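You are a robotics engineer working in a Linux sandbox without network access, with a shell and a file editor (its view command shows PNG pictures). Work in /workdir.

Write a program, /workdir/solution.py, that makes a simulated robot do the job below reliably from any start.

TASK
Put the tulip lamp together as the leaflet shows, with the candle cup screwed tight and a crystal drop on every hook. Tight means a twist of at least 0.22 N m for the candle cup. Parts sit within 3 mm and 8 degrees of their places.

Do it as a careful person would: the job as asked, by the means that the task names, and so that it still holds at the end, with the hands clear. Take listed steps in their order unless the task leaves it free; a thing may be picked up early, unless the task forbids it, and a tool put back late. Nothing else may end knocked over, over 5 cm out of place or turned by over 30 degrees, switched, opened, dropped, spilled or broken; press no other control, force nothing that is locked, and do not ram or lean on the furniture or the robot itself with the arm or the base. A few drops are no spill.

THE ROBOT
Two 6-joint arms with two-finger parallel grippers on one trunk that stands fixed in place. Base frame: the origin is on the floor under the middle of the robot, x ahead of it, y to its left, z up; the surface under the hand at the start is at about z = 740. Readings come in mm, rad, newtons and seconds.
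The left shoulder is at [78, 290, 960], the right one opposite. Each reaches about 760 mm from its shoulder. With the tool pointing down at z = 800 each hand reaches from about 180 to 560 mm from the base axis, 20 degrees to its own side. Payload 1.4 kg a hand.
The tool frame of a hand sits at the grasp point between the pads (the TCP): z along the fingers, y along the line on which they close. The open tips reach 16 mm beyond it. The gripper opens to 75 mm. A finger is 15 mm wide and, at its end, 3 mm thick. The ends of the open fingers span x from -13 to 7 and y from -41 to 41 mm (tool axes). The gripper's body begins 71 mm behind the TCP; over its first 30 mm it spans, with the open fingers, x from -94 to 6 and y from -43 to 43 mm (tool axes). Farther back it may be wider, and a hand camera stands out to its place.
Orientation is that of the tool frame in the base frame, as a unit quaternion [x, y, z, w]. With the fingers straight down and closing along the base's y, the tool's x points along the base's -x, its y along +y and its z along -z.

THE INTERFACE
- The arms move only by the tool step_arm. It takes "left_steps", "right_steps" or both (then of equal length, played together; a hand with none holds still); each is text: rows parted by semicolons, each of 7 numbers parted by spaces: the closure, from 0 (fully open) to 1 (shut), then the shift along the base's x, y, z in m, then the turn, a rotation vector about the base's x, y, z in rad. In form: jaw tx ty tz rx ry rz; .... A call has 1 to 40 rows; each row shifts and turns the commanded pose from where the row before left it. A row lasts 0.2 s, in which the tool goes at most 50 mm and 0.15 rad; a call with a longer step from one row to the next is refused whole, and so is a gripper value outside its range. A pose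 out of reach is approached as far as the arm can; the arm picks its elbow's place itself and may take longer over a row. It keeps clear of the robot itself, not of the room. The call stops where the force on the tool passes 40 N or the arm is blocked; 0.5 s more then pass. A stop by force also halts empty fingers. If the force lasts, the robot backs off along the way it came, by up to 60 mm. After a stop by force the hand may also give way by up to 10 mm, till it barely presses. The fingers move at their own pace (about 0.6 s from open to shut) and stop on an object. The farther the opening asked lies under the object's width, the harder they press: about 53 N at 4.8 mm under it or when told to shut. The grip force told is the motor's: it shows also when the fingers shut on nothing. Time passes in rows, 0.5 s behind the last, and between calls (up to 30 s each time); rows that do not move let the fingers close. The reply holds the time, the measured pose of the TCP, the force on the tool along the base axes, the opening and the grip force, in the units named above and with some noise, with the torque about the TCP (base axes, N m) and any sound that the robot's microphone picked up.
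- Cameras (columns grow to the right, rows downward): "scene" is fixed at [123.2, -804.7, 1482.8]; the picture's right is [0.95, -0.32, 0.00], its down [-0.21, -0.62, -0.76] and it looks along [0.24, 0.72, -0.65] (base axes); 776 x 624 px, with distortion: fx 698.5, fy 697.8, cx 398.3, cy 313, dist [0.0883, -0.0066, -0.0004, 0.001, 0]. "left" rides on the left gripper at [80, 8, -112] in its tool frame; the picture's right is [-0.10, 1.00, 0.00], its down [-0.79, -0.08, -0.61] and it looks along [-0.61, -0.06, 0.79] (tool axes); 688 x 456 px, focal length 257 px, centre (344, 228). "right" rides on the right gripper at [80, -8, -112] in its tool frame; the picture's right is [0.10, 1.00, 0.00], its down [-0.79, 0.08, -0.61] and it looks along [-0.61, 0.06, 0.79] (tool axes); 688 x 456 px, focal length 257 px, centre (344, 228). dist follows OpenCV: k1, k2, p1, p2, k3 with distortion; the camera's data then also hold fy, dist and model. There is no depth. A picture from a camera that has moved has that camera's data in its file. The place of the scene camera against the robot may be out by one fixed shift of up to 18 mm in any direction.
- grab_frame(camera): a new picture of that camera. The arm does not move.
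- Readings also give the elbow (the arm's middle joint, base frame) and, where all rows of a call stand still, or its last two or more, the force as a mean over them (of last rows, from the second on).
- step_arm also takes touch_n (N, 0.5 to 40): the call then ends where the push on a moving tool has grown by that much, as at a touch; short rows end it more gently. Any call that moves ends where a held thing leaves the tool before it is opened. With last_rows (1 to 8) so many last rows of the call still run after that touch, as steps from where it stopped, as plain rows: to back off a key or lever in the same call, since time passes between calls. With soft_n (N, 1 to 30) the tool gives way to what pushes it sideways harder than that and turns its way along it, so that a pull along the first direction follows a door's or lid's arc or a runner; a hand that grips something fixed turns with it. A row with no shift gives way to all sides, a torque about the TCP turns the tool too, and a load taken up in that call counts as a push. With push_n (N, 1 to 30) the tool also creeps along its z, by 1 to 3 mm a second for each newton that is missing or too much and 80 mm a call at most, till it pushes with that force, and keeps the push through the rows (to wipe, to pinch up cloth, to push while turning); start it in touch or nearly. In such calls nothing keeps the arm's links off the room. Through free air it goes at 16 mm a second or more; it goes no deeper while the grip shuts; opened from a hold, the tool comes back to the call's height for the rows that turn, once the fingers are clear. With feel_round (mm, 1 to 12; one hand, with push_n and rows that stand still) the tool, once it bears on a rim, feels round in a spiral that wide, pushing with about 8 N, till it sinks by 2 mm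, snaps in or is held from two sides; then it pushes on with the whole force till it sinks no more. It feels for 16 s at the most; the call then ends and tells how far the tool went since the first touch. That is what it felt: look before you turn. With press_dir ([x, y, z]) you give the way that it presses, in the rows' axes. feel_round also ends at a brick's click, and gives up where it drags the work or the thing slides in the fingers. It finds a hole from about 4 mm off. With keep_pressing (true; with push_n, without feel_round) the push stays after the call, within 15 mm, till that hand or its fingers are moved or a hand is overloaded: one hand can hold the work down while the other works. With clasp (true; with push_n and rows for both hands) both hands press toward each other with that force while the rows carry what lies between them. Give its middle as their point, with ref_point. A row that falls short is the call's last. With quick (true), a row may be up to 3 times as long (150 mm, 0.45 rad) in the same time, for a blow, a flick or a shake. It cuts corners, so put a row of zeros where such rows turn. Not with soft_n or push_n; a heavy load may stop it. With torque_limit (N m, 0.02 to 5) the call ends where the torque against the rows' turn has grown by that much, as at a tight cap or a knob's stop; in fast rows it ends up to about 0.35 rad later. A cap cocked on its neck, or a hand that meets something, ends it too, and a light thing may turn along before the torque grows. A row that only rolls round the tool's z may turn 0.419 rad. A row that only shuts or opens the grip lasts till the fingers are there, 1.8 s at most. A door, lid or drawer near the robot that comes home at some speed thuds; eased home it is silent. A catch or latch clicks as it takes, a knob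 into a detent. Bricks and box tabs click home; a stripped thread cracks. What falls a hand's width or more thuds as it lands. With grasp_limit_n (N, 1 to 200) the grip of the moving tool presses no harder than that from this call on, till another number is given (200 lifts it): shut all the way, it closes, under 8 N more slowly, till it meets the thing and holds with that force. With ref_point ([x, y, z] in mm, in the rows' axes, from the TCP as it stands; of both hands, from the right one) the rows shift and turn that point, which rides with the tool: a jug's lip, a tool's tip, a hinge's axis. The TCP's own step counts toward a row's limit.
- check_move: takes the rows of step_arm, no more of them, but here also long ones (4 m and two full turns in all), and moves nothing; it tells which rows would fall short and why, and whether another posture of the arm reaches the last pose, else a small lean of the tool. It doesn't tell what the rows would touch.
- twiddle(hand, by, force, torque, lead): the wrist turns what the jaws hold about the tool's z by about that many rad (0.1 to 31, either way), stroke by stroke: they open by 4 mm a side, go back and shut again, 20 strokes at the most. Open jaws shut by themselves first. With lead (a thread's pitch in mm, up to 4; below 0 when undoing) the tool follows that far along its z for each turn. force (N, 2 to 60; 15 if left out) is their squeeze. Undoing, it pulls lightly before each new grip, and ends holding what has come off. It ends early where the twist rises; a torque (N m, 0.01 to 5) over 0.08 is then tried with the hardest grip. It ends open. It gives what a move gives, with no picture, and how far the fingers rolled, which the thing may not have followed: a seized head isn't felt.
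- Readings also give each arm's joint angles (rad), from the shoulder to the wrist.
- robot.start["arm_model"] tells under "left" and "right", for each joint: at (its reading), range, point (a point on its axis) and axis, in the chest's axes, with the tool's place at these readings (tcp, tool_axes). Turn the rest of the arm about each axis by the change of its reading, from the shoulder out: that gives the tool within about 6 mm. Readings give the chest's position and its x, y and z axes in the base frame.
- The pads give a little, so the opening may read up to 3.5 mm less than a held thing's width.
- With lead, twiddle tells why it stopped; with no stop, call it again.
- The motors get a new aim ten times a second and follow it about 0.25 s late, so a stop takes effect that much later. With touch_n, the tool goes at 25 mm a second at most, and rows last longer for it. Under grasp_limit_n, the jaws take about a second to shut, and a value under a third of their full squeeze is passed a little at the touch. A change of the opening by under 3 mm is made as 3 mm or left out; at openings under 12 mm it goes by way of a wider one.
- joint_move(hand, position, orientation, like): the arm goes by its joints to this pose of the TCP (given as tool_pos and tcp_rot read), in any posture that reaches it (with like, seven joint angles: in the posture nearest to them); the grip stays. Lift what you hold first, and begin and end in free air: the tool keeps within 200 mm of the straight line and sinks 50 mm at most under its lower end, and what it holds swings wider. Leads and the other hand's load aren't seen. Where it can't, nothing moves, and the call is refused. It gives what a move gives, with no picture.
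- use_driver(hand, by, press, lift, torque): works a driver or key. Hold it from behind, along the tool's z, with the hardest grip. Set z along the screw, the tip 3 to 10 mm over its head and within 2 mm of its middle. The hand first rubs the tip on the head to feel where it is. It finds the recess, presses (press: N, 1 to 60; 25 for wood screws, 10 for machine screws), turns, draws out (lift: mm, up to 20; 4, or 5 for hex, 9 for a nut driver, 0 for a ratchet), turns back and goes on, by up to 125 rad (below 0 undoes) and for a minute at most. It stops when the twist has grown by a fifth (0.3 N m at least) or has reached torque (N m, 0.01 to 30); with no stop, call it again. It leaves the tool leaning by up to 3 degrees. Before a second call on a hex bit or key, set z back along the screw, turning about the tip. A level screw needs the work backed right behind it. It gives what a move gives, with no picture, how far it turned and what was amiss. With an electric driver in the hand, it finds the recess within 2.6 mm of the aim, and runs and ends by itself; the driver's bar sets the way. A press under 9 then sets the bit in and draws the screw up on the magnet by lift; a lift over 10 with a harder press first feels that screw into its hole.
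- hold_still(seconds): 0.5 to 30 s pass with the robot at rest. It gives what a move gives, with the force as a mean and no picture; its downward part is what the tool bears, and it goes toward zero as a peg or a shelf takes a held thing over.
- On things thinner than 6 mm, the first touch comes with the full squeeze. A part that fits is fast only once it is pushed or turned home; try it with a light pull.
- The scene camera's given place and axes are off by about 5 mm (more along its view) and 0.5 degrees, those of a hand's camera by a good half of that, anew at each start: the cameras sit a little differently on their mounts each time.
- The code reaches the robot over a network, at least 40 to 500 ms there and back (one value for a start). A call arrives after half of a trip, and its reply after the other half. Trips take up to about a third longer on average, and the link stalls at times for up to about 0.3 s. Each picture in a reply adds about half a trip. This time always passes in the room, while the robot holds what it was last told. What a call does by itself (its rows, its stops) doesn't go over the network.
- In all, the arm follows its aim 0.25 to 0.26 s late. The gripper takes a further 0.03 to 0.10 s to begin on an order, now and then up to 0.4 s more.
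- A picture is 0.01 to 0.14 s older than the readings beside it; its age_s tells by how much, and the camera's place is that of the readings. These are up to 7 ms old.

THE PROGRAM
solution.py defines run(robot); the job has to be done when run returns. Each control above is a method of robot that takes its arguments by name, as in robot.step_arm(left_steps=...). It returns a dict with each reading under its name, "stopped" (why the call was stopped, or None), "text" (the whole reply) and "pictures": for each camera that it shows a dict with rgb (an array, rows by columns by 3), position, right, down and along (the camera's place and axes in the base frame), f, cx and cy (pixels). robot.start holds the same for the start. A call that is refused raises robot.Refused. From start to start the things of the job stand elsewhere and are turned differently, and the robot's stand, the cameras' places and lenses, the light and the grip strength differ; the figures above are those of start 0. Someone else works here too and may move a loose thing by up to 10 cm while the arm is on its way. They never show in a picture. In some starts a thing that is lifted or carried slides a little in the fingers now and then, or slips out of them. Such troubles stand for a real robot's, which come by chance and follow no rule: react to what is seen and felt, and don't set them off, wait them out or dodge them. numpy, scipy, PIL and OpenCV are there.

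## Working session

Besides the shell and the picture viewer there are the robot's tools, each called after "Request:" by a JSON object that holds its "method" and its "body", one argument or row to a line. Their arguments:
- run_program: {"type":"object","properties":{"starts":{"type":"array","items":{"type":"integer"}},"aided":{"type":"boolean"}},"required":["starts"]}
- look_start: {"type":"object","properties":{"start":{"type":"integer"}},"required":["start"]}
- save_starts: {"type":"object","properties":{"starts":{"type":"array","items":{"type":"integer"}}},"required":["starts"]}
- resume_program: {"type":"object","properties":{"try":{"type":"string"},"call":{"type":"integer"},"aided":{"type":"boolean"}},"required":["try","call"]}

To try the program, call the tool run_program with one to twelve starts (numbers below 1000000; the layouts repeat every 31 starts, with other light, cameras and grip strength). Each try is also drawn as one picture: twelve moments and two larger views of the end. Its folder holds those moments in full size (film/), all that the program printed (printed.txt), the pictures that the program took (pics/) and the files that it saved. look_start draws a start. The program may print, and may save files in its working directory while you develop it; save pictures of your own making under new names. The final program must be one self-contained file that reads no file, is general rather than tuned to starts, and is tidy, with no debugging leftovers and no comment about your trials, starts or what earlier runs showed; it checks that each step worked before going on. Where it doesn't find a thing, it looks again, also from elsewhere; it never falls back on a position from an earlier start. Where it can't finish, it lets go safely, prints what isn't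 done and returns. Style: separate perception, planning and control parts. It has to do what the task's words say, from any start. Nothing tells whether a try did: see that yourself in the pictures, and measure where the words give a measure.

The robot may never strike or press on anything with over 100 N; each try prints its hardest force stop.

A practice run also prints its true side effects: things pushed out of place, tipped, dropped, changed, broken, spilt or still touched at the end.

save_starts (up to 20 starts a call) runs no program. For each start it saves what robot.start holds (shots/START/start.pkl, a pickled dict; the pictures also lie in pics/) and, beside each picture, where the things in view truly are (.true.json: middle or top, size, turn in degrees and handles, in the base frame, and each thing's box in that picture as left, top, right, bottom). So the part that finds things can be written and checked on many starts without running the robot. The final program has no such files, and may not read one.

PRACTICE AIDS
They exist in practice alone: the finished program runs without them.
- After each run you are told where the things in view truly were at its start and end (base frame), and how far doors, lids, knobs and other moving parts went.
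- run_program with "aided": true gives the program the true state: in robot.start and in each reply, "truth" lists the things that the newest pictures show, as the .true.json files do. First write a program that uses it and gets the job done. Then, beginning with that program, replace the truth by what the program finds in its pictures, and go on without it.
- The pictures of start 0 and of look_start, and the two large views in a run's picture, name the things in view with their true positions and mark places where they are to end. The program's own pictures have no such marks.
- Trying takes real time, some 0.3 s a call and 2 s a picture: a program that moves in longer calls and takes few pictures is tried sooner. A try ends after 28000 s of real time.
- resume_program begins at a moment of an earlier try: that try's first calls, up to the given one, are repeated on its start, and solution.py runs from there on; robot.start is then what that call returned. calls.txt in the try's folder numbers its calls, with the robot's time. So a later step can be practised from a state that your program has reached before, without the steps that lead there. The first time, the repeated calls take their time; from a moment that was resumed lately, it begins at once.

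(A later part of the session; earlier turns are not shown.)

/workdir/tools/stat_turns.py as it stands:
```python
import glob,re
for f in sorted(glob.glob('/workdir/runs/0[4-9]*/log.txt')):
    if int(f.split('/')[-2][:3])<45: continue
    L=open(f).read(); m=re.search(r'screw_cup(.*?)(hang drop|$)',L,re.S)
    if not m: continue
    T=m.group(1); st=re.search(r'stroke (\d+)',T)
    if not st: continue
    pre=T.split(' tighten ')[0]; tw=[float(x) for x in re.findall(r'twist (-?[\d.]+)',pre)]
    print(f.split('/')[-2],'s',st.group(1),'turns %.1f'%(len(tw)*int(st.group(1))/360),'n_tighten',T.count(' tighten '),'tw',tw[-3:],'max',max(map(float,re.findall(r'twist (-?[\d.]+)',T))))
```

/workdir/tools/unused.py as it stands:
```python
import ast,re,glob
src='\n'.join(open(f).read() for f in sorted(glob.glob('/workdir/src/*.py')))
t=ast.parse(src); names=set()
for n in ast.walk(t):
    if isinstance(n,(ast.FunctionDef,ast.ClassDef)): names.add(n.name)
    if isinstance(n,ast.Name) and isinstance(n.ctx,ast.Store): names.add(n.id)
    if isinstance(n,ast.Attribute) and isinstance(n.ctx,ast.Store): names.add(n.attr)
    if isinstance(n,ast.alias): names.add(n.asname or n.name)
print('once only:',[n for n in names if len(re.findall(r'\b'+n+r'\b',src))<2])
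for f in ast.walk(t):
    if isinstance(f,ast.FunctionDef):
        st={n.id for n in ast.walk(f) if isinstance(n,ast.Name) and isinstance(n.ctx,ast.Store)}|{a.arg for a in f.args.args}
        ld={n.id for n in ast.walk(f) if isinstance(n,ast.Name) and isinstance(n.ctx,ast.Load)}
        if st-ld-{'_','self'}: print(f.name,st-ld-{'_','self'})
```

```bash
cd /workdir; python3 tools/stat_turns.py | grep ^058; for s in 391 383 388 398 400; do echo "== $s"; grep -B12 -m1 "PRINT Trouble" runs/058_start$s/log.txt | grep -v "nudge\|jaws" | sed 's/ bias.*F\[/ F[/' | cut -c1-260; done
```

```text
058_start377 s 150 turns 3.3 n_tighten 1 tw [0.06, 0.07, 0.24] max 0.55
058_start380 s 210 turns 3.5 n_tighten 1 tw [0.08, 0.1, 0.25] max 0.58
058_start381 s 120 turns 2.3 n_tighten 2 tw [0.07, 0.06, 0.06] max 0.61
058_start383 s 200 turns 3.3 n_tighten 1 tw [0.07, 0.06, 0.18] max 0.6
058_start385 s 210 turns 3.5 n_tighten 1 tw [0.07, 0.07, 0.16] max 0.55
058_start387 s 210 turns 2.3 n_tighten 2 tw [0.03, 0.03, 0.08] max 0.58
058_start388 s 210 turns 3.5 n_tighten 1 tw [0.06, 0.05, 0.29] max 0.62
058_start391 s 210 turns 3.5 n_tighten 1 tw [0.09, 0.04, 0.27] max 0.63
058_start392 s 210 turns 3.5 n_tighten 1 tw [0.06, 0.09, 0.25] max 0.6
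058_start398 s 210 turns 2.3 n_tighten 3 tw [0.06, 0.07, 0.03] max 0.69
058_start400 s 200 turns 3.3 n_tighten 1 tw [0.04, 0.05, 0.21] max 0.6
058_start402 s 210 turns 3.5 n_tighten 1 tw [0.05, 0.07, 0.17] max 0.6
== 391
 183   375s  145c  make_room 8.33
 183   375s  145c  make_handy drop 3
 183   375s  158c  turn_lamp 0.00
 183   375s  158c  pick_up drop 3
 183   375s  161c   approach drop 3 Pick(right,tilt55,az15) [..1]
 185   403s  161c    follow R miss[ 0.6 -0.6  0.1] q[-3  5 -6  6 -4 -6] F[0 0 0] 
 186   403s  162c     search rack False 
 186   403s  162c    look R fo:52/243 ra:37/850 dr1:33/153 dr2:31/165 dr3:34/156 dr4:32/118 ho:42/29 | cup[  0.9  -0.8 140.3] lean0.9 TRUE c[0. 0.] z140.0 t0 ft0
 186   403s  162c    !! approach the drop 3 isn't where it was
 186   403s  162c   !! pick_up the drop 3 isn't where it was
 186   403s  162c  !! hang the drop 3 isn't where it was
 186   403s  162c PRINT Trouble: the drop 3 isn't where it was
== 383
  68   194s  127c     trim L 1.36
  70   198s  127c    follow L miss[-3.6  1.1 -4.9] q[ 3  6  2 10  1  0] F[-1  0 -1] 
  71   198s  128c    look L sh:53/302 ra:79/750 st:80/157 | stem[  24.2 -328.2   36.9] lean1.5 TRUE c[ -23. -283.] z36.0 t1 ft0
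  72   204s  128c   follow L miss[-2.8 -3.2 -0.2] q[  7 -10  10   0  -3   4] F[ 0  0 -1] 
  72   204s  128c   watch L [..4] Way0.0
  73   210s  128c    follow R miss[-0.4 -0.1 -0.3] q[  0  -5  13 -13   0   2] F[1 0 0] 
  73   210s  128c  enter stem L -0.17 arr
  75   210s  129c    search foot True [493. 232.]
  75   210s  129c   look LR fo:73/470 sh:57/293 st:80/201 | stem[-47.2  49.6 169.2] lean0.3 TRUE c[-47.  48.] z170.0 t0 ft0
  75   210s  129c   !! enter the lamp has been moved
  75   210s  129c  !! fit the lamp has been moved
  75   210s  129c PRINT Trouble: the lamp has been moved
== 388
 404   965s  303c  bring shade
 404   965s  303c   make_handy shade
 404   965s  303c   pick_up shade
 404   965s  304c    approach shade Pick(right,tilt28,az33) [..1]
 406   974s  305c     follow R miss[-0.8  2.6 -0.2] q[ 4  0  1  0 -3  7] F[ 0  0 -1] 
 407   974s  306c      search shade False 
 407   974s  306c     look R fo:67/664 sh:0/232 di:65/496 cu:70/154 ho:68/414 | candle[  0.2   0.2 162.3] lean0.1 TRUE c[0. 0.] z163.0 t0 ft0 | drop 6 eye r58.1 side-1.0 z-1.0 lean1.1 c[13.7 56. ] z61.5 TRUE c[13. 56.] z62.0 t2 ft0
 407   974s  306c     !! approach the shade isn't where it was
 407   974s  306c    !! pick_up the shade isn't where it was
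 407   974s  306c   !! bring the shade isn't where it was
 407   974s  306c  !! fit the shade isn't where it was
 407   974s  306c PRINT Trouble: the shade isn't where it was
== 398
 182   358s   73c   follow L miss[1.7 3.4 4.9] q[  3   2 -21  34  12 -86] F[ 0  0 24] 
 182   358s   73c   twist 0.06
 183   360s   73c   follow L miss[2.2 3.5 5.6] q[  3  -2 -16  31  16 -90] F[ 0 -1 24] 
 183   360s   73c   twist 0.04
 184   362s   73c   follow L miss[2.6 3.5 5.7] q[  1  -7  -8  26  14 -96] F[ 1  0 24] 
 184   362s   73c   twist 0.08
 185   365s   73c   follow L miss[2.7 2.7 5.9] q[  1 -10  -4  21  14 -92] F[ 0 -1 24] 
 185   365s   73c   twist 0.06
 186   366s   73c REPLY step_arm None | left hand out of reach, approached as far as the arm can: row 5 (row 5: the arm would meet the other arm; short by 6.0 mm and 0.052 rad) left joints allow a turn about the tool's z of: [0.0, -3.316]
 187   367s   73c   follow L miss[2.7 2.9 5.9] q[   4  -29   29    8   15 -174] F[ 0  0 24] out of reach
 187   367s   73c   !! tighten the left hand met something
 187   367s   73c  !! screw_cup the left hand met something
 187   367s   73c PRINT Trouble: the left hand met something
== 400
 519  1254s  319c   trim L 0.21
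 520  1256s  319c   follow L miss[-0.7  1.5  1.9] q[ 0 -7  2  5  5  0] F[-1  1 -1] 
 522  1256s  319c   look LR fo:60/1068 sh:69/336 di:63/865 le:54/159 dr3:73/154 ho:64/693 | shade[ -2.5  -1.7 166.1] lean2.1 TRUE c[3. 0.] z162.0 t2 ft0
 523  1260s  319c  follow L miss[ 2.1  2.3 -5.3] q[ -2  -3  19 -16  17   3] F[ 3 -2  1] 
 523  1260s  319c  let_go L foot [..6]
 526  1265s  319c   follow L miss[-0.6 -0.2  2.7] q[ 1 -2 -5  4 -2 -1] F[1 1 0] 
 528  1265s  320c  look LR fo:61/1389 sh:65/381 di:62/780 le:49/170 ho:63/614 | candle[ -0.9  -0.  163.1] lean0.4 TRUE c[0. 0.] z163.0 t0 ft0 | drop 6 eye r58.4 side-0.3 z-1.2 lean0.4 c[-47.1 -36. ] z62.0 TRUE c[-46. -36.] z62.0 t0 ft0
 528  1265s  320c  !! fit the shade doesn't sit in its place
 528  1265s  320c PRINT Trouble: the shade doesn't sit in its place
```

```bash
cd /workdir && cat build.sh && ./build.sh && md5sum solution.py && wc solution.py && awk 'length>120' solution.py | head; python3 tools/unused.py; grep -n -i -E "truth|open\(|debug|pickle|imwrite|np\.save" solution.py | head; diff keep/keep_056_solution.py solution.py
```

```text
#!/bin/bash
# build.sh [dev files...]: concatenates the sources (and optional dev code) into solution.py
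cd /workdir
python3 - "$@" <<'P'
import sys,glob
parts=[open(f).read().strip('\n') for f in sorted(glob.glob('src/*.py'))+sys.argv[1:]]
open('solution.py','w').write('\n\n\n'.join(parts)+'\n')
P
python3 -m py_compile solution.py && rm -rf __pycache__ && wc -l solution.py
2945 solution.py
91f0c2fabfc06df87ba112c52a5e1fd1  solution.py
  2945  17398 145277 solution.py
once only: ['__call__']
hides {'eye'}
outline {'eye'}
442c442
< THREAD_START = 143.5
---
> THREAD_START, THREAD_TURNS = 143.5, 3.05
2648a2649
>         self.screwed = 0.0              # how many turns the cup has been given
2792c2793,2796
<         """Run the cup down till the lamp turns along; then bear down on it and tighten it."""
---
>         """Run the cup down till the lamp turns along; then bear down on it and tighten it.
> 
>         The lamp looks the same every sixth of a turn, so the cup also counts as down when the thread is used up.
>         """
2794,2796c2798,2800
<         end, twists = start - stroke, []
<         for count in range(int(12 * np.pi / stroke)):
<             if count:
---
>         end, twists, tight = start - stroke, [], False
>         while not tight and len(twists) * stroke < 10 * np.pi:
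>             if twists:
2801,2802c2805,2807
<             dragged = abs(self.release_cup(hand, 0.0)) > 10 * DEG
<             if (dragged or twists[-1] > np.median(twists) + 0.09) and count * stroke > 3 * np.pi:
---
>             self.screwed += stroke / (2 * np.pi)
>             dragged = abs(self.release_cup(hand, 0.0)) > 10 * DEG or twists[-1] > np.median(twists) + 0.09
>             if self.screwed > (2 if dragged else THREAD_TURNS):
2804,2807c2809,2812
<                 if self.tighten(hand, start - stroke / 4, end, min(np.median(twists), 0.15)):
<                     self.leave_cup(hand)
<                     return
<         raise Trouble("the cup doesn't get tight")
---
>                 tight = self.tighten(hand, start - stroke / 4, end, min(np.median(twists), 0.15))
>         self.leave_cup(hand)
>         if not tight:
>             raise Trouble("the cup doesn't get tight")
```

```bash
cd /workdir; ls runs | tail -5
```

```text
058_start391
058_start392
058_start398
058_start400
058_start402
```

```bash
cd /workdir && cp solution.py keep/keep_059_solution.py && rm -rf keep/src_059 && cp -r src keep/src_059
```

```text
(no output)
```

Request:
{"method": "run_program", "body": {
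  "starts": [363,364,365,366,367,368,369,370,371,372,373,374],
  "aided": false
}}

```text
start 363: the program ran to its end; ended at 1236 s after 480 calls; force stops 0; side effects: none; picture: runs/059_start363/film.png
truly, at the start (base frame, mm): lamp foot middle [362.0, -105.0, 816.0], turned 167.0 degrees; lamp stem middle [566.0, 336.0, 790.0], turned -132.0 degrees; drip dish middle [420.0, 119.0, 747.0], turned 16.0 degrees; crystal drop middle [475.0, -251.0, 782.0], turned 14.0 degrees; crystal drop middle [492.0, -319.0, 782.0], turned 14.0 degrees; crystal drop middle [509.0, -387.0, 782.0], turned 14.0 degrees; crystal drop middle [543.0, -234.0, 782.0], turned 14.0 degrees; crystal drop middle [560.0, -302.0, 782.0], turned 14.0 degrees; crystal drop middle [577.0, -370.0, 782.0], turned 14.0 degrees; stub candle middle [295.0, 249.0, 780.0], turned -80.0 degrees; tulip shade middle [593.0, 34.0, 801.0], turned 133.0 degrees; candle cup middle [523.0, 449.0, 760.0], turned -36.0 degrees; candle block middle [460.0, 340.0, 752.0], turned -90.0 degrees; prism rack middle [526.0, -311.0, 754.0], turned -76.0 degrees
truly, at the end (base frame, mm): lamp foot middle [447.0, -48.0, 816.0], turned -64.0 degrees; lamp stem middle [447.0, -48.0, 820.0], turned -49.0 degrees; drip dish middle [446.0, -48.0, 877.0], turned 147.0 degrees; crystal drop middle [398.0, -17.0, 839.0], turned -31.0 degrees; crystal drop middle [449.0, 10.0, 839.0], turned -91.0 degrees; crystal drop middle [498.0, -22.0, 839.0], turned -150.0 degrees; crystal drop middle [443.0, -106.0, 839.0], turned 88.0 degrees; crystal drop middle [495.0, -80.0, 839.0], turned 149.0 degrees; crystal drop middle [395.0, -74.0, 839.0], turned 26.0 degrees; stub candle middle [446.0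, -48.0, 943.0], turned -123.0 degrees; tulip shade middle [446.0, -47.0, 964.0], turned 140.0 degrees; candle cup middle [447.0, -48.0, 900.0], turned 8.0 degrees; candle block middle [460.0, 340.0, 752.0], turned -90.0 degrees; prism rack middle [526.0, -311.0, 754.0], turned -76.0 degrees
The lamp is together.

start 364: the program ran to its end; ended at 1023 s after 447 calls; force stops 0; side effects: none; picture: runs/059_start364/film.png
truly, at the start (base frame, mm): lamp foot middle [419.0, -108.0, 816.0], turned 91.0 degrees; lamp stem middle [303.0, -118.0, 790.0], turned 118.0 degrees; drip dish middle [376.0, 60.0, 747.0], turned 83.0 degrees; crystal drop middle [386.0, -245.0, 782.0], turned 8.0 degrees; crystal drop middle [396.0, -314.0, 782.0], turned 8.0 degrees; crystal drop middle [405.0, -384.0, 782.0], turned 8.0 degrees; crystal drop middle [456.0, -236.0, 782.0], turned 8.0 degrees; crystal drop middle [465.0, -305.0, 782.0], turned 8.0 degrees; crystal drop middle [475.0, -374.0, 782.0], turned 8.0 degrees; stub candle middle [221.0, -116.0, 780.0], turned 167.0 degrees; tulip shade middle [538.0, 163.0, 801.0], turned -33.0 degrees; candle cup middle [216.0, 216.0, 760.0], turned 1.0 degrees; prism rack middle [430.0, -310.0, 754.0], turned -82.0 degrees; candle block middle [360.0, 290.0, 752.0], turned -90.0 degrees; leaflet middle [644.0, -379.0, 873.0], turned -91.0 degrees
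truly, at the end (base frame, mm): lamp foot middle [470.0, -67.0, 816.0], turned 97.0 degrees; lamp stem middle [470.0, -67.0, 820.0], turned 165.0 degrees; drip dish middle [470.0, -67.0, 877.0], turned 58.0 degrees; crystal drop middle [528.0, -69.0, 839.0], turned -180.0 degrees; crystal drop middle [443.0, -16.0, 839.0], turned -60.0 degrees; crystal drop middle [501.0, -18.0, 839.0], turned -121.0 degrees; crystal drop middle [440.0, -117.0, 839.0], turned 58.0 degrees; crystal drop middle [413.0, -65.0, 839.0], turned -3.0 degrees; tulip shade middle [471.0, -66.0, 964.0], turned -58.0 degrees; candle cup middle [470.0, -67.0, 900.0], turned -70.0 degrees; candle block middle [360.0, 290.0, 752.0], turned -90.0 degrees; prism rack middle [430.0, -310.0, 754.0], turned -82.0 degrees; leaflet middle [644.0, -379.0, 873.0], turned -91.0 degrees
The lamp is together.

start 365: the program ran to its end; ended at 1041 s after 493 calls; force stops 0; side effects: none; picture: runs/059_start365/film.png
truly, at the start (base frame, mm): lamp foot middle [496.0, 66.0, 816.0], turned -59.0 degrees; lamp stem middle [411.0, 351.0, 790.0], turned -170.0 degrees; drip dish middle [317.0, 138.0, 747.0], turned 101.0 degrees; crystal drop middle [296.0, -200.0, 782.0], turned 20.0 degrees; crystal drop middle [320.0, -266.0, 782.0], turned 20.0 degrees; crystal drop middle [344.0, -332.0, 782.0], turned 20.0 degrees; crystal drop middle [362.0, -176.0, 782.0], turned 20.0 degrees; crystal drop middle [386.0, -242.0, 782.0], turned 20.0 degrees; crystal drop middle [410.0, -308.0, 782.0], turned 20.0 degrees; stub candle middle [262.0, 352.0, 780.0], turned 133.0 degrees; tulip shade middle [535.0, 333.0, 801.0], turned 174.0 degrees; candle cup middle [289.0, 287.0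, 760.0], turned 11.0 degrees; prism rack middle [353.0, -254.0, 754.0], turned -70.0 degrees; candle block middle [410.0, 440.0, 752.0], turned -90.0 degrees
truly, at the end (base frame, mm): lamp foot middle [408.0, -14.0, 816.0], turned -44.0 degrees; lamp stem middle [408.0, -13.0, 820.0], turned 149.0 degrees; drip dish middle [408.0, -14.0, 877.0], turned 96.0 degrees; crystal drop middle [461.0, -38.0, 839.0], turned 157.0 degrees; crystal drop middle [403.0, 44.0, 839.0], turned -86.0 degrees; crystal drop middle [455.0, 20.0, 839.0], turned -142.0 degrees; crystal drop middle [355.0, 10.0, 839.0], turned -24.0 degrees; crystal drop middle [361.0, -48.0, 839.0], turned 36.0 degrees; crystal drop middle [415.0, -71.0, 839.0], turned 95.0 degrees; tulip shade middle [409.0, -13.0, 964.0], turned 138.0 degrees; candle cup middle [408.0, -14.0, 900.0], turned 49.0 degrees; candle block middle [410.0, 440.0, 752.0], turned -90.0 degrees; prism rack middle [353.0, -254.0, 754.0], turned -70.0 degrees
Trouble: the left arm has no free way
The lamp is together.

start 366: the program ran to its end; ended at 1100 s after 489 calls; force stops 0; side effects: none; picture: runs/059_start366/film.png
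truly, at the start (base frame, mm): lamp foot middle [474.0, -16.0, 816.0], turned -146.0 degrees; lamp stem middle [542.0, 274.0, 790.0], turned -63.0 degrees; drip dish middle [295.0, 208.0, 747.0], turned 100.0 degrees; crystal drop middle [412.0, -220.0, 782.0], turned 33.0 degrees; crystal drop middle [450.0, -279.0, 782.0], turned 33.0 degrees; crystal drop middle [488.0, -337.0, 782.0], turned 33.0 degrees; crystal drop middle [470.0, -182.0, 782.0], turned 33.0 degrees; crystal drop middle [508.0, -240.0, 782.0], turned 33.0 degrees; crystal drop middle [547.0, -299.0, 782.0], turned 33.0 degrees; stub candle middle [269.0, 422.0, 780.0], turned 158.0 degrees; tulip shade middle [502.0, 389.0, 801.0], turned -157.0 degrees; candle cup middle [519.0, 192.0, 760.0], turned 100.0 degrees; candle block middle [360.0, 440.0, 752.0], turned -90.0 degrees; prism rack middle [479.0, -260.0, 754.0], turned -57.0 degrees
truly, at the end (base frame, mm): lamp foot middle [351.0, 52.0, 816.0], turned 134.0 degrees; lamp stem middle [350.0, 52.0, 820.0], turned 109.0 degrees; drip dish middle [351.0, 52.0, 877.0], turned 49.0 degrees; crystal drop middle [408.0, 42.0, 839.0], turned 171.0 degrees; crystal drop middle [388.0, 97.0, 839.0], turned -129.0 degrees; crystal drop middle [294.0, 63.0, 839.0], turned -10.0 degrees; crystal drop middle [332.0, 107.0, 839.0], turned -69.0 degrees; crystal drop middle [314.0, 8.0, 839.0], turned 50.0 degrees; crystal drop middle [370.0, -2.0, 839.0], turned 108.0 degrees; stub candle middle [351.0, 52.0, 943.0], turned 25.0 degrees; tulip shade middle [350.0, 51.0, 964.0], turned 144.0 degrees; candle cup middle [351.0, 52.0, 900.0], turned -24.0 degrees; candle block middle [360.0, 440.0, 752.0], turned -90.0 degrees; prism rack middle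 [479.0, -260.0, 754.0], turned -57.0 degrees
The lamp is together.

start 367: the program ran to its end; ended at 1188 s after 490 calls; force stops 0; side effects: none; picture: runs/059_start367/film.png
truly, at the start (base frame, mm): lamp foot middle [602.0, 19.0, 816.0], turned 87.0 degrees; lamp stem middle [399.0, 480.0, 790.0], turned -179.0 degrees; drip dish middle [345.0, 188.0, 747.0], turned 93.0 degrees; crystal drop middle [468.0, -194.0, 782.0], turned -32.0 degrees; crystal drop middle [430.0, -253.0, 782.0], turned -32.0 degrees; crystal drop middle [393.0, -312.0, 782.0], turned -32.0 degrees; crystal drop middle [527.0, -231.0, 782.0], turned -32.0 degrees; crystal drop middle [490.0, -290.0, 782.0], turned -32.0 degrees; crystal drop middle [452.0, -349.0, 782.0], turned -32.0 degrees; stub candle middle [471.0, 244.0, 780.0], turned -66.0 degrees; tulip shade middle [592.0, 290.0, 801.0], turned -43.0 degrees; candle cup middle [487.0, 105.0, 760.0], turned -57.0 degrees; prism rack middle [460.0, -271.0, 754.0], turned -122.0 degrees; candle block middle [410.0, 390.0, 752.0], turned -90.0 degrees
truly, at the end (base frame, mm): lamp foot middle [379.0, 14.0, 816.0], turned -46.0 degrees; lamp stem middle [379.0, 13.0, 820.0], turned 0.0 degrees; drip dish middle [379.0, 14.0, 877.0], turned -63.0 degrees; crystal drop middle [353.0, 66.0, 839.0], turned -62.0 degrees; crystal drop middle [437.0, 11.0, 839.0], turned 178.0 degrees; crystal drop middle [405.0, -38.0, 839.0], turned 118.0 degrees; crystal drop middle [348.0, -35.0, 839.0], turned 57.0 degrees; crystal drop middle [321.0, 17.0, 839.0], turned -2.0 degrees; tulip shade middle [380.0, 14.0, 964.0], turned -105.0 degrees; candle cup middle [379.0, 14.0, 900.0], turned 178.0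 degrees; candle block middle [410.0, 390.0, 752.0], turned -90.0 degrees; prism rack middle [460.0, -271.0, 754.0], turned -122.0 degrees
Trouble: the cup slipped out
The lamp is together.

start 368: the program ran to its end; ended at 1203 s after 451 calls; force stops 0; side effects: none; picture: runs/059_start368/film.png
truly, at the start (base frame, mm): lamp foot middle [483.0, 5.0, 816.0], turned 88.0 degrees; lamp stem middle [467.0, 171.0, 790.0], turned -31.0 degrees; drip dish middle [301.0, 69.0, 747.0], turned 39.0 degrees; crystal drop middle [480.0, -137.0, 782.0], turned -30.0 degrees; crystal drop middle [444.0, -197.0, 782.0], turned -30.0 degrees; crystal drop middle [409.0, -257.0, 782.0], turned -30.0 degrees; crystal drop middle [540.0, -172.0, 782.0], turned -30.0 degrees; crystal drop middle [505.0, -232.0, 782.0], turned -30.0 degrees; crystal drop middle [469.0, -293.0, 782.0], turned -30.0 degrees; stub candle middle [269.0, 395.0, 780.0], turned -68.0 degrees; tulip shade middle [645.0, 373.0, 801.0], turned 77.0 degrees; candle cup middle [353.0, 223.0, 760.0], turned 93.0 degrees; candle block middle [410.0, 440.0, 752.0], turned -90.0 degrees; prism rack middle [475.0, -215.0, 754.0], turned -120.0 degrees
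truly, at the end (base frame, mm): lamp foot middle [461.0, 61.0, 816.0], turned 51.0 degrees; lamp stem middle [460.0, 61.0, 820.0], turned -96.0 degrees; drip dish middle [460.0, 61.0, 877.0], turned 21.0 degrees; crystal drop middle [406.0, 40.0, 839.0], turned 24.0 degrees; crystal drop middle [506.0, 25.0, 839.0], turned 143.0 degrees; crystal drop middle [452.0, 4.0, 839.0], turned 84.0 degrees; crystal drop middle [415.0, 97.0, 839.0], turned -38.0 degrees; crystal drop middle [469.0, 118.0, 839.0], turned -97.0 degrees; crystal drop middle [514.0, 82.0, 839.0], turned -157.0 degrees; stub candle middle [461.0, 60.0, 943.0], turned 161.0 degrees; tulip shade middle [462.0, 61.0, 964.0], turned 52.0 degrees; candle cup middle [461.0, 61.0, 900.0], turned -6.0 degrees; candle block middle [410.0, 440.0, 752.0], turned -90.0 degrees; prism rack middle [473.0, -214.0, 754.0], turned -120.0 degrees
The lamp is together.

start 369: the program ran to its end; ended at 1074 s after 490 calls; force stops 0; side effects: none; picture: runs/059_start369/film.png
truly, at the start (base frame, mm): lamp foot middle [492.0, -57.0, 816.0], turned -28.0 degrees; lamp stem middle [485.0, 62.0, 790.0], turned -167.0 degrees; drip dish middle [374.0, 121.0, 747.0], turned 89.0 degrees; crystal drop middle [531.0, -210.0, 782.0], turned 0.0 degrees; crystal drop middle [532.0, -281.0, 782.0], turned 0.0 degrees; crystal drop middle [532.0, -351.0, 782.0], turned 0.0 degrees; crystal drop middle [601.0, -210.0, 782.0], turned 0.0 degrees; crystal drop middle [602.0, -280.0, 782.0], turned 0.0 degrees; crystal drop middle [602.0, -350.0, 782.0], turned 0.0 degrees; stub candle middle [351.0, 324.0, 780.0], turned -111.0 degrees; tulip shade middle [578.0, 412.0, 801.0], turned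 64.0 degrees; candle cup middle [409.0, 252.0, 760.0], turned -39.0 degrees; candle block middle [460.0, 340.0, 752.0], turned -90.0 degrees; prism rack middle [567.0, -280.0, 754.0], turned -90.0 degrees
truly, at the end (base frame, mm): lamp foot middle [443.0, -46.0, 816.0], turned 82.0 degrees; lamp stem middle [444.0, -46.0, 820.0], turned -77.0 degrees; drip dish middle [443.0, -47.0, 877.0], turned 168.0 degrees; crystal drop middle [386.0, -35.0, 839.0], turned -10.0 degrees; crystal drop middle [425.0, 8.0, 839.0], turned -71.0 degrees; crystal drop middle [461.0, -102.0, 839.0], turned 110.0 degrees; crystal drop middle [404.0, -89.0, 839.0], turned 48.0 degrees; crystal drop middle [500.0, -60.0, 839.0], turned 169.0 degrees; stub candle middle [443.0, -46.0, 943.0], turned 160.0 degrees; tulip shade middle [444.0, -47.0, 964.0], turned 45.0 degrees; candle cup middle [443.0, -46.0, 900.0], turned -34.0 degrees; candle block middle [460.0, 340.0, 752.0], turned -90.0 degrees; prism rack middle [564.0, -281.0, 754.0], turned -90.0 degrees
The lamp is together.

start 370: the program ran to its end; ended at 1096 s after 506 calls; force stops 0; side effects: none; picture: runs/059_start370/film.png
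truly, at the start (base frame, mm): lamp foot middle [591.0, -81.0, 816.0], turned 159.0 degrees; lamp stem middle [578.0, 398.0, 790.0], turned -115.0 degrees; drip dish middle [403.0, 59.0, 747.0], turned 129.0 degrees; crystal drop middle [454.0, -232.0, 782.0], turned 1.0 degrees; crystal drop middle [455.0, -302.0, 782.0], turned 1.0 degrees; crystal drop middle [456.0, -372.0, 782.0], turned 1.0 degrees; crystal drop middle [524.0, -231.0, 782.0], turned 1.0 degrees; crystal drop middle [525.0, -301.0, 782.0], turned 1.0 degrees; crystal drop middle [526.0, -371.0, 782.0], turned 1.0 degrees; stub candle middle [398.0, 269.0, 780.0], turned 61.0 degrees; tulip shade middle [605.0, 113.0, 801.0], turned -156.0 degrees; candle cup middle [479.0, 233.0, 760.0], turned -126.0 degrees; candle block middle [460.0, 340.0, 752.0], turned -90.0 degrees; prism rack middle [490.0, -302.0, 754.0], turned -89.0 degrees
truly, at the end (base frame, mm): lamp foot middle [466.0, -86.0, 816.0], turned 126.0 degrees; lamp stem middle [467.0, -86.0, 820.0], turned 154.0 degrees; drip dish middle [467.0, -86.0, 877.0], turned 64.0 degrees; crystal drop middle [500.0, -133.0, 839.0], turned 125.0 degrees; crystal drop middle [492.0, -33.0, 839.0], turned -114.0 degrees; crystal drop middle [525.0, -82.0, 839.0], turned -176.0 degrees; crystal drop middle [409.0, -89.0, 839.0], turned 1.0 degrees; crystal drop middle [435.0, -38.0, 839.0], turned -53.0 degrees; crystal drop middle [441.0, -138.0, 839.0], turned 64.0 degrees; stub candle middle [467.0, -85.0, 943.0], turned 41.0 degrees; tulip shade middle [468.0, -85.0, 964.0], turned -146.0 degrees; candle cup middle [466.0, -86.0, 900.0], turned 115.0 degrees; candle block middle [460.0, 340.0, 752.0], turned -90.0 degrees; prism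 rack middle [490.0, -302.0, 754.0], turned -89.0 degrees
Trouble: the dish slipped out
The lamp is together.

start 371: the program ran to its end; ended at 1114 s after 479 calls; force stops 0; side effects: none; picture: runs/059_start371/film.png
truly, at the start (base frame, mm): lamp foot middle [517.0, -156.0, 816.0], turned -15.0 degrees; lamp stem middle [681.0, -142.0, 790.0], turned 169.0 degrees; drip dish middle [483.0, 30.0, 747.0], turned -146.0 degrees; crystal drop middle [383.0, -400.0, 782.0], turned 36.0 degrees; crystal drop middle [425.0, -457.0, 782.0], turned 36.0 degrees; crystal drop middle [466.0, -514.0, 782.0], turned 36.0 degrees; crystal drop middle [440.0, -359.0, 782.0], turned 36.0 degrees; crystal drop middle [481.0, -416.0, 782.0], turned 36.0 degrees; crystal drop middle [523.0, -472.0, 782.0], turned 36.0 degrees; stub candle middle [580.0, 188.0, 780.0], turned -62.0 degrees; tulip shade middle [725.0, -48.0, 801.0], turned -176.0 degrees; candle cup middle [353.0, -110.0, 760.0], turned -87.0 degrees; candle block middle [510.0, 190.0, 752.0], turned -90.0 degrees; prism rack middle [453.0, -436.0, 754.0], turned -54.0 degrees
truly, at the end (base frame, mm): lamp foot middle [383.0, 153.0, 816.0], turned -83.0 degrees; lamp stem middle [383.0, 152.0, 820.0], turned 98.0 degrees; drip dish middle [383.0, 152.0, 877.0], turned 120.0 degrees; crystal drop middle [412.0, 102.0, 839.0], turned 122.0 degrees; crystal drop middle [441.0, 152.0, 839.0], turned -179.0 degrees; crystal drop middle [354.0, 202.0, 839.0], turned -58.0 degrees; crystal drop middle [412.0, 203.0, 839.0], turned -119.0 degrees; crystal drop middle [325.0, 153.0, 839.0], turned 1.0 degrees; crystal drop middle [354.0, 102.0, 839.0], turned 59.0 degrees;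 stub candle middle [383.0, 153.0, 943.0], turned -60.0 degrees; tulip shade middle [384.0, 153.0, 964.0], turned 170.0 degrees; candle cup middle [383.0, 153.0, 900.0], turned -176.0 degrees; prism rack middle [453.0, -437.0, 754.0], turned -54.0 degrees; candle block middle [510.0, 190.0, 752.0], turned -90.0 degrees
The lamp is together.

start 372: the program ran to its end; ended at 1000 s after 430 calls; force stops 0; side effects: none; picture: runs/059_start372/film.png
truly, at the start (base frame, mm): lamp foot middle [500.0, 42.0, 816.0], turned -99.0 degrees; lamp stem middle [265.0, 216.0, 790.0], turned 54.0 degrees; drip dish middle [273.0, 32.0, 747.0], turned 25.0 degrees; crystal drop middle [390.0, -151.0, 782.0], turned -19.0 degrees; crystal drop middle [368.0, -218.0, 782.0], turned -19.0 degrees; crystal drop middle [345.0, -284.0, 782.0], turned -19.0 degrees; crystal drop middle [457.0, -174.0, 782.0], turned -19.0 degrees; crystal drop middle [434.0, -240.0, 782.0], turned -19.0 degrees; crystal drop middle [412.0, -306.0, 782.0], turned -19.0 degrees; stub candle middle [252.0, 338.0, 780.0], turned 146.0 degrees; tulip shade middle [543.0, 195.0, 801.0], turned -86.0 degrees; candle cup middle [420.0, 181.0, 760.0], turned -102.0 degrees; prism rack middle [401.0, -229.0, 754.0], turned -109.0 degrees; candle block middle [360.0, 340.0, 752.0], turned -90.0 degrees; leaflet middle [639.0, -342.0, 873.0], turned -91.0 degrees
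truly, at the end (base frame, mm): lamp foot middle [439.0, 49.0, 816.0], turned 22.0 degrees; lamp stem middle [438.0, 50.0, 820.0], turned 104.0 degrees; drip dish middle [439.0, 49.0, 877.0], turned 163.0 degrees; crystal drop middle [494.0, 32.0, 839.0], turned 164.0 degrees; crystal drop middle [426.0, 106.0, 839.0], turned -76.0 degrees; crystal drop middle [481.0, 89.0, 839.0], turned -135.0 degrees; crystal drop middle [452.0, -7.0, 839.0], turned 105.0 degrees; crystal drop middle [396.0, 10.0, 839.0], turned 43.0 degrees; crystal drop middle [383.0, 67.0, 839.0], turned -15.0 degrees; tulip shade middle [439.0, 48.0, 964.0], turned -96.0 degrees; candle cup middle [439.0, 49.0, 900.0], turned -1.0 degrees; candle block middle [360.0, 340.0, 752.0], turned -90.0 degrees; prism rack middle [400.0, -228.0, 754.0], turned -109.0 degrees; leaflet middle [639.0, -342.0, 873.0], turned -91.0 degrees
The lamp is together.

start 373: the program ran to its end; ended at 1154 s after 500 calls; force stops 0; side effects: none; picture: runs/059_start373/film.png
truly, at the start (base frame, mm): lamp foot middle [564.0, -89.0, 816.0], turned 173.0 degrees; lamp stem middle [483.0, 98.0, 790.0], turned 134.0 degrees; drip dish middle [330.0, 28.0, 747.0], turned -111.0 degrees; crystal drop middle [364.0, -190.0, 782.0], turned 4.0 degrees; crystal drop middle [368.0, -260.0, 782.0], turned 4.0 degrees; crystal drop middle [373.0, -330.0, 782.0], turned 4.0 degrees; crystal drop middle [434.0, -186.0, 782.0], turned 4.0 degrees; crystal drop middle [438.0, -256.0, 782.0], turned 4.0 degrees; crystal drop middle [443.0, -326.0, 782.0], turned 4.0 degrees; stub candle middle [448.0, 284.0, 780.0], turned 117.0 degrees; tulip shade middle [548.0, 395.0, 801.0], turned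 -6.0 degrees; candle cup middle [519.0, 21.0, 760.0], turned -176.0 degrees; prism rack middle [403.0, -258.0, 754.0], turned -86.0 degrees; candle block middle [410.0, 390.0, 752.0], turned -90.0 degrees; leaflet middle [771.0, -214.0, 873.0], turned -89.0 degrees
truly, at the end (base frame, mm): lamp foot middle [320.0, 178.0, 816.0], turned 69.0 degrees; lamp stem middle [320.0, 178.0, 820.0], turned -3.0 degrees; drip dish middle [320.0, 178.0, 877.0], turned 129.0 degrees; crystal drop middle [356.0, 133.0, 839.0], turned 130.0 degrees; crystal drop middle [377.0, 187.0, 839.0], turned -170.0 degrees; crystal drop middle [340.0, 232.0, 839.0], turned -110.0 degrees; crystal drop middle [283.0, 223.0, 839.0], turned -50.0 degrees; crystal drop middle [262.0, 169.0, 839.0], turned 10.0 degrees; crystal drop middle [299.0, 124.0, 839.0], turned 68.0 degrees; stub candle middle [320.0, 178.0, 943.0], turned 118.0 degrees; tulip shade middle [321.0, 177.0, 964.0], turned -37.0 degrees; candle cup middle [320.0, 178.0, 900.0], turned 36.0 degrees; candle block middle [410.0, 390.0, 752.0], turned -90.0 degrees; prism rack middle [403.0, -258.0, 754.0], turned -86.0 degrees
The lamp is together.

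start 374: the program ran to its end; ended at 1099 s after 521 calls; force stops 0; side effects: none; picture: runs/059_start374/film.png
truly, at the start (base frame, mm): lamp foot middle [336.0, -152.0, 816.0], turned -57.0 degrees; lamp stem middle [649.0, -91.0, 790.0], turned 166.0 degrees; drip dish middle [464.0, 61.0, 747.0], turned -152.0 degrees; crystal drop middle [500.0, -293.0, 782.0], turned -11.0 degrees; crystal drop middle [487.0, -361.0, 782.0], turned -11.0 degrees; crystal drop middle [474.0, -430.0, 782.0], turned -11.0 degrees; crystal drop middle [569.0, -306.0, 782.0], turned -11.0 degrees; crystal drop middle [556.0, -375.0, 782.0], turned -11.0 degrees; crystal drop middle [542.0, -444.0, 782.0], turned -11.0 degrees; stub candle middle [483.0, 244.0, 780.0], turned -136.0 degrees; tulip shade middle [615.0, 224.0, 801.0], turned 179.0 degrees; candle cup middle [602.0, 130.0, 760.0], turned -88.0 degrees; candle block middle [410.0, 290.0, 752.0], turned -90.0 degrees; prism rack middle [521.0, -368.0, 754.0], turned -101.0 degrees
truly, at the end (base frame, mm): lamp foot middle [301.0, 96.0, 816.0], turned -131.0 degrees; lamp stem middle [301.0, 96.0, 820.0], turned 133.0 degrees; drip dish middle [301.0, 96.0, 877.0], turned 93.0 degrees; crystal drop middle [298.0, 154.0, 839.0], turned -86.0 degrees; crystal drop middle [350.0, 127.0, 839.0], turned -146.0 degrees; crystal drop middle [353.0, 70.0, 839.0], turned 154.0 degrees; crystal drop middle [305.0, 38.0, 839.0], turned 95.0 degrees; crystal drop middle [253.0, 64.0, 839.0], turned 34.0 degrees; crystal drop middle [249.0, 122.0, 839.0], turned -26.0 degrees; tulip shade middle [302.0, 95.0, 964.0], turned 147.0 degrees; candle cup middle [301.0, 96.0, 900.0], turned 165.0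 degrees; candle block middle [410.0, 290.0, 752.0], turned -90.0 degrees; prism rack middle [520.0, -366.0, 754.0], turned -101.0 degrees
Trouble: the fingers don't get round the cup
The lamp is together.
```

```bash
cd /workdir && md5sum solution.py; cat tools/lastpics; ls runs/059_start364 runs/059_start364/film; ls runs/059_start364/pics | tail -8
```

```text
91f0c2fabfc06df87ba112c52a5e1fd1  solution.py
#!/bin/bash
# lastpics RUN... : the last pair of hand pictures and the end frame of each run -> view/m.png
cd /workdir; f=()
for r in "$@"; do d=$(ls -d runs/$r*|head -1); f+=($(ls $d/pics/*_left.png|sort -V|tail -1) $(ls $d/pics/*_right.png|sort -V|tail -1)); done
python3 tools/montage.py view/m.png 2 1.0 "${f[@]}"
runs/059_start364:
calls.txt
film
film.png
pics
printed.txt
solution.py

runs/059_start364/film:
00_0s.png
01_24s.png
02_83s.png
03_110s.png
04_160s.png
05_202s.png
06_299s.png
07_382s.png
08_581s.png
09_729s.png
10_952s.png
11_1023s.png
484_left.json
484_left.png
485_right.json
485_right.png
490_left.json
490_left.png
491_right.json
491_right.png
```

```bash
cd /workdir && tools/lastpics 059_start364 059_start365 059_start367 && cp view/m.png view/end_a.png && tools/lastpics 059_start369 059_start372 059_start374 && cp view/m.png view/end_b.png; for s in 363 364 365 366 367 368 369 370 371 372 373 374; do cmp -s solution.py runs/059_start$s/solution.py && echo -n "$s same; "; done
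```

```text
363 same; 364 same; 365 same; 366 same; 367 same; 368 same; 369 same; 370 same; 371 same; 372 same; 373 same; 374 same; 
```

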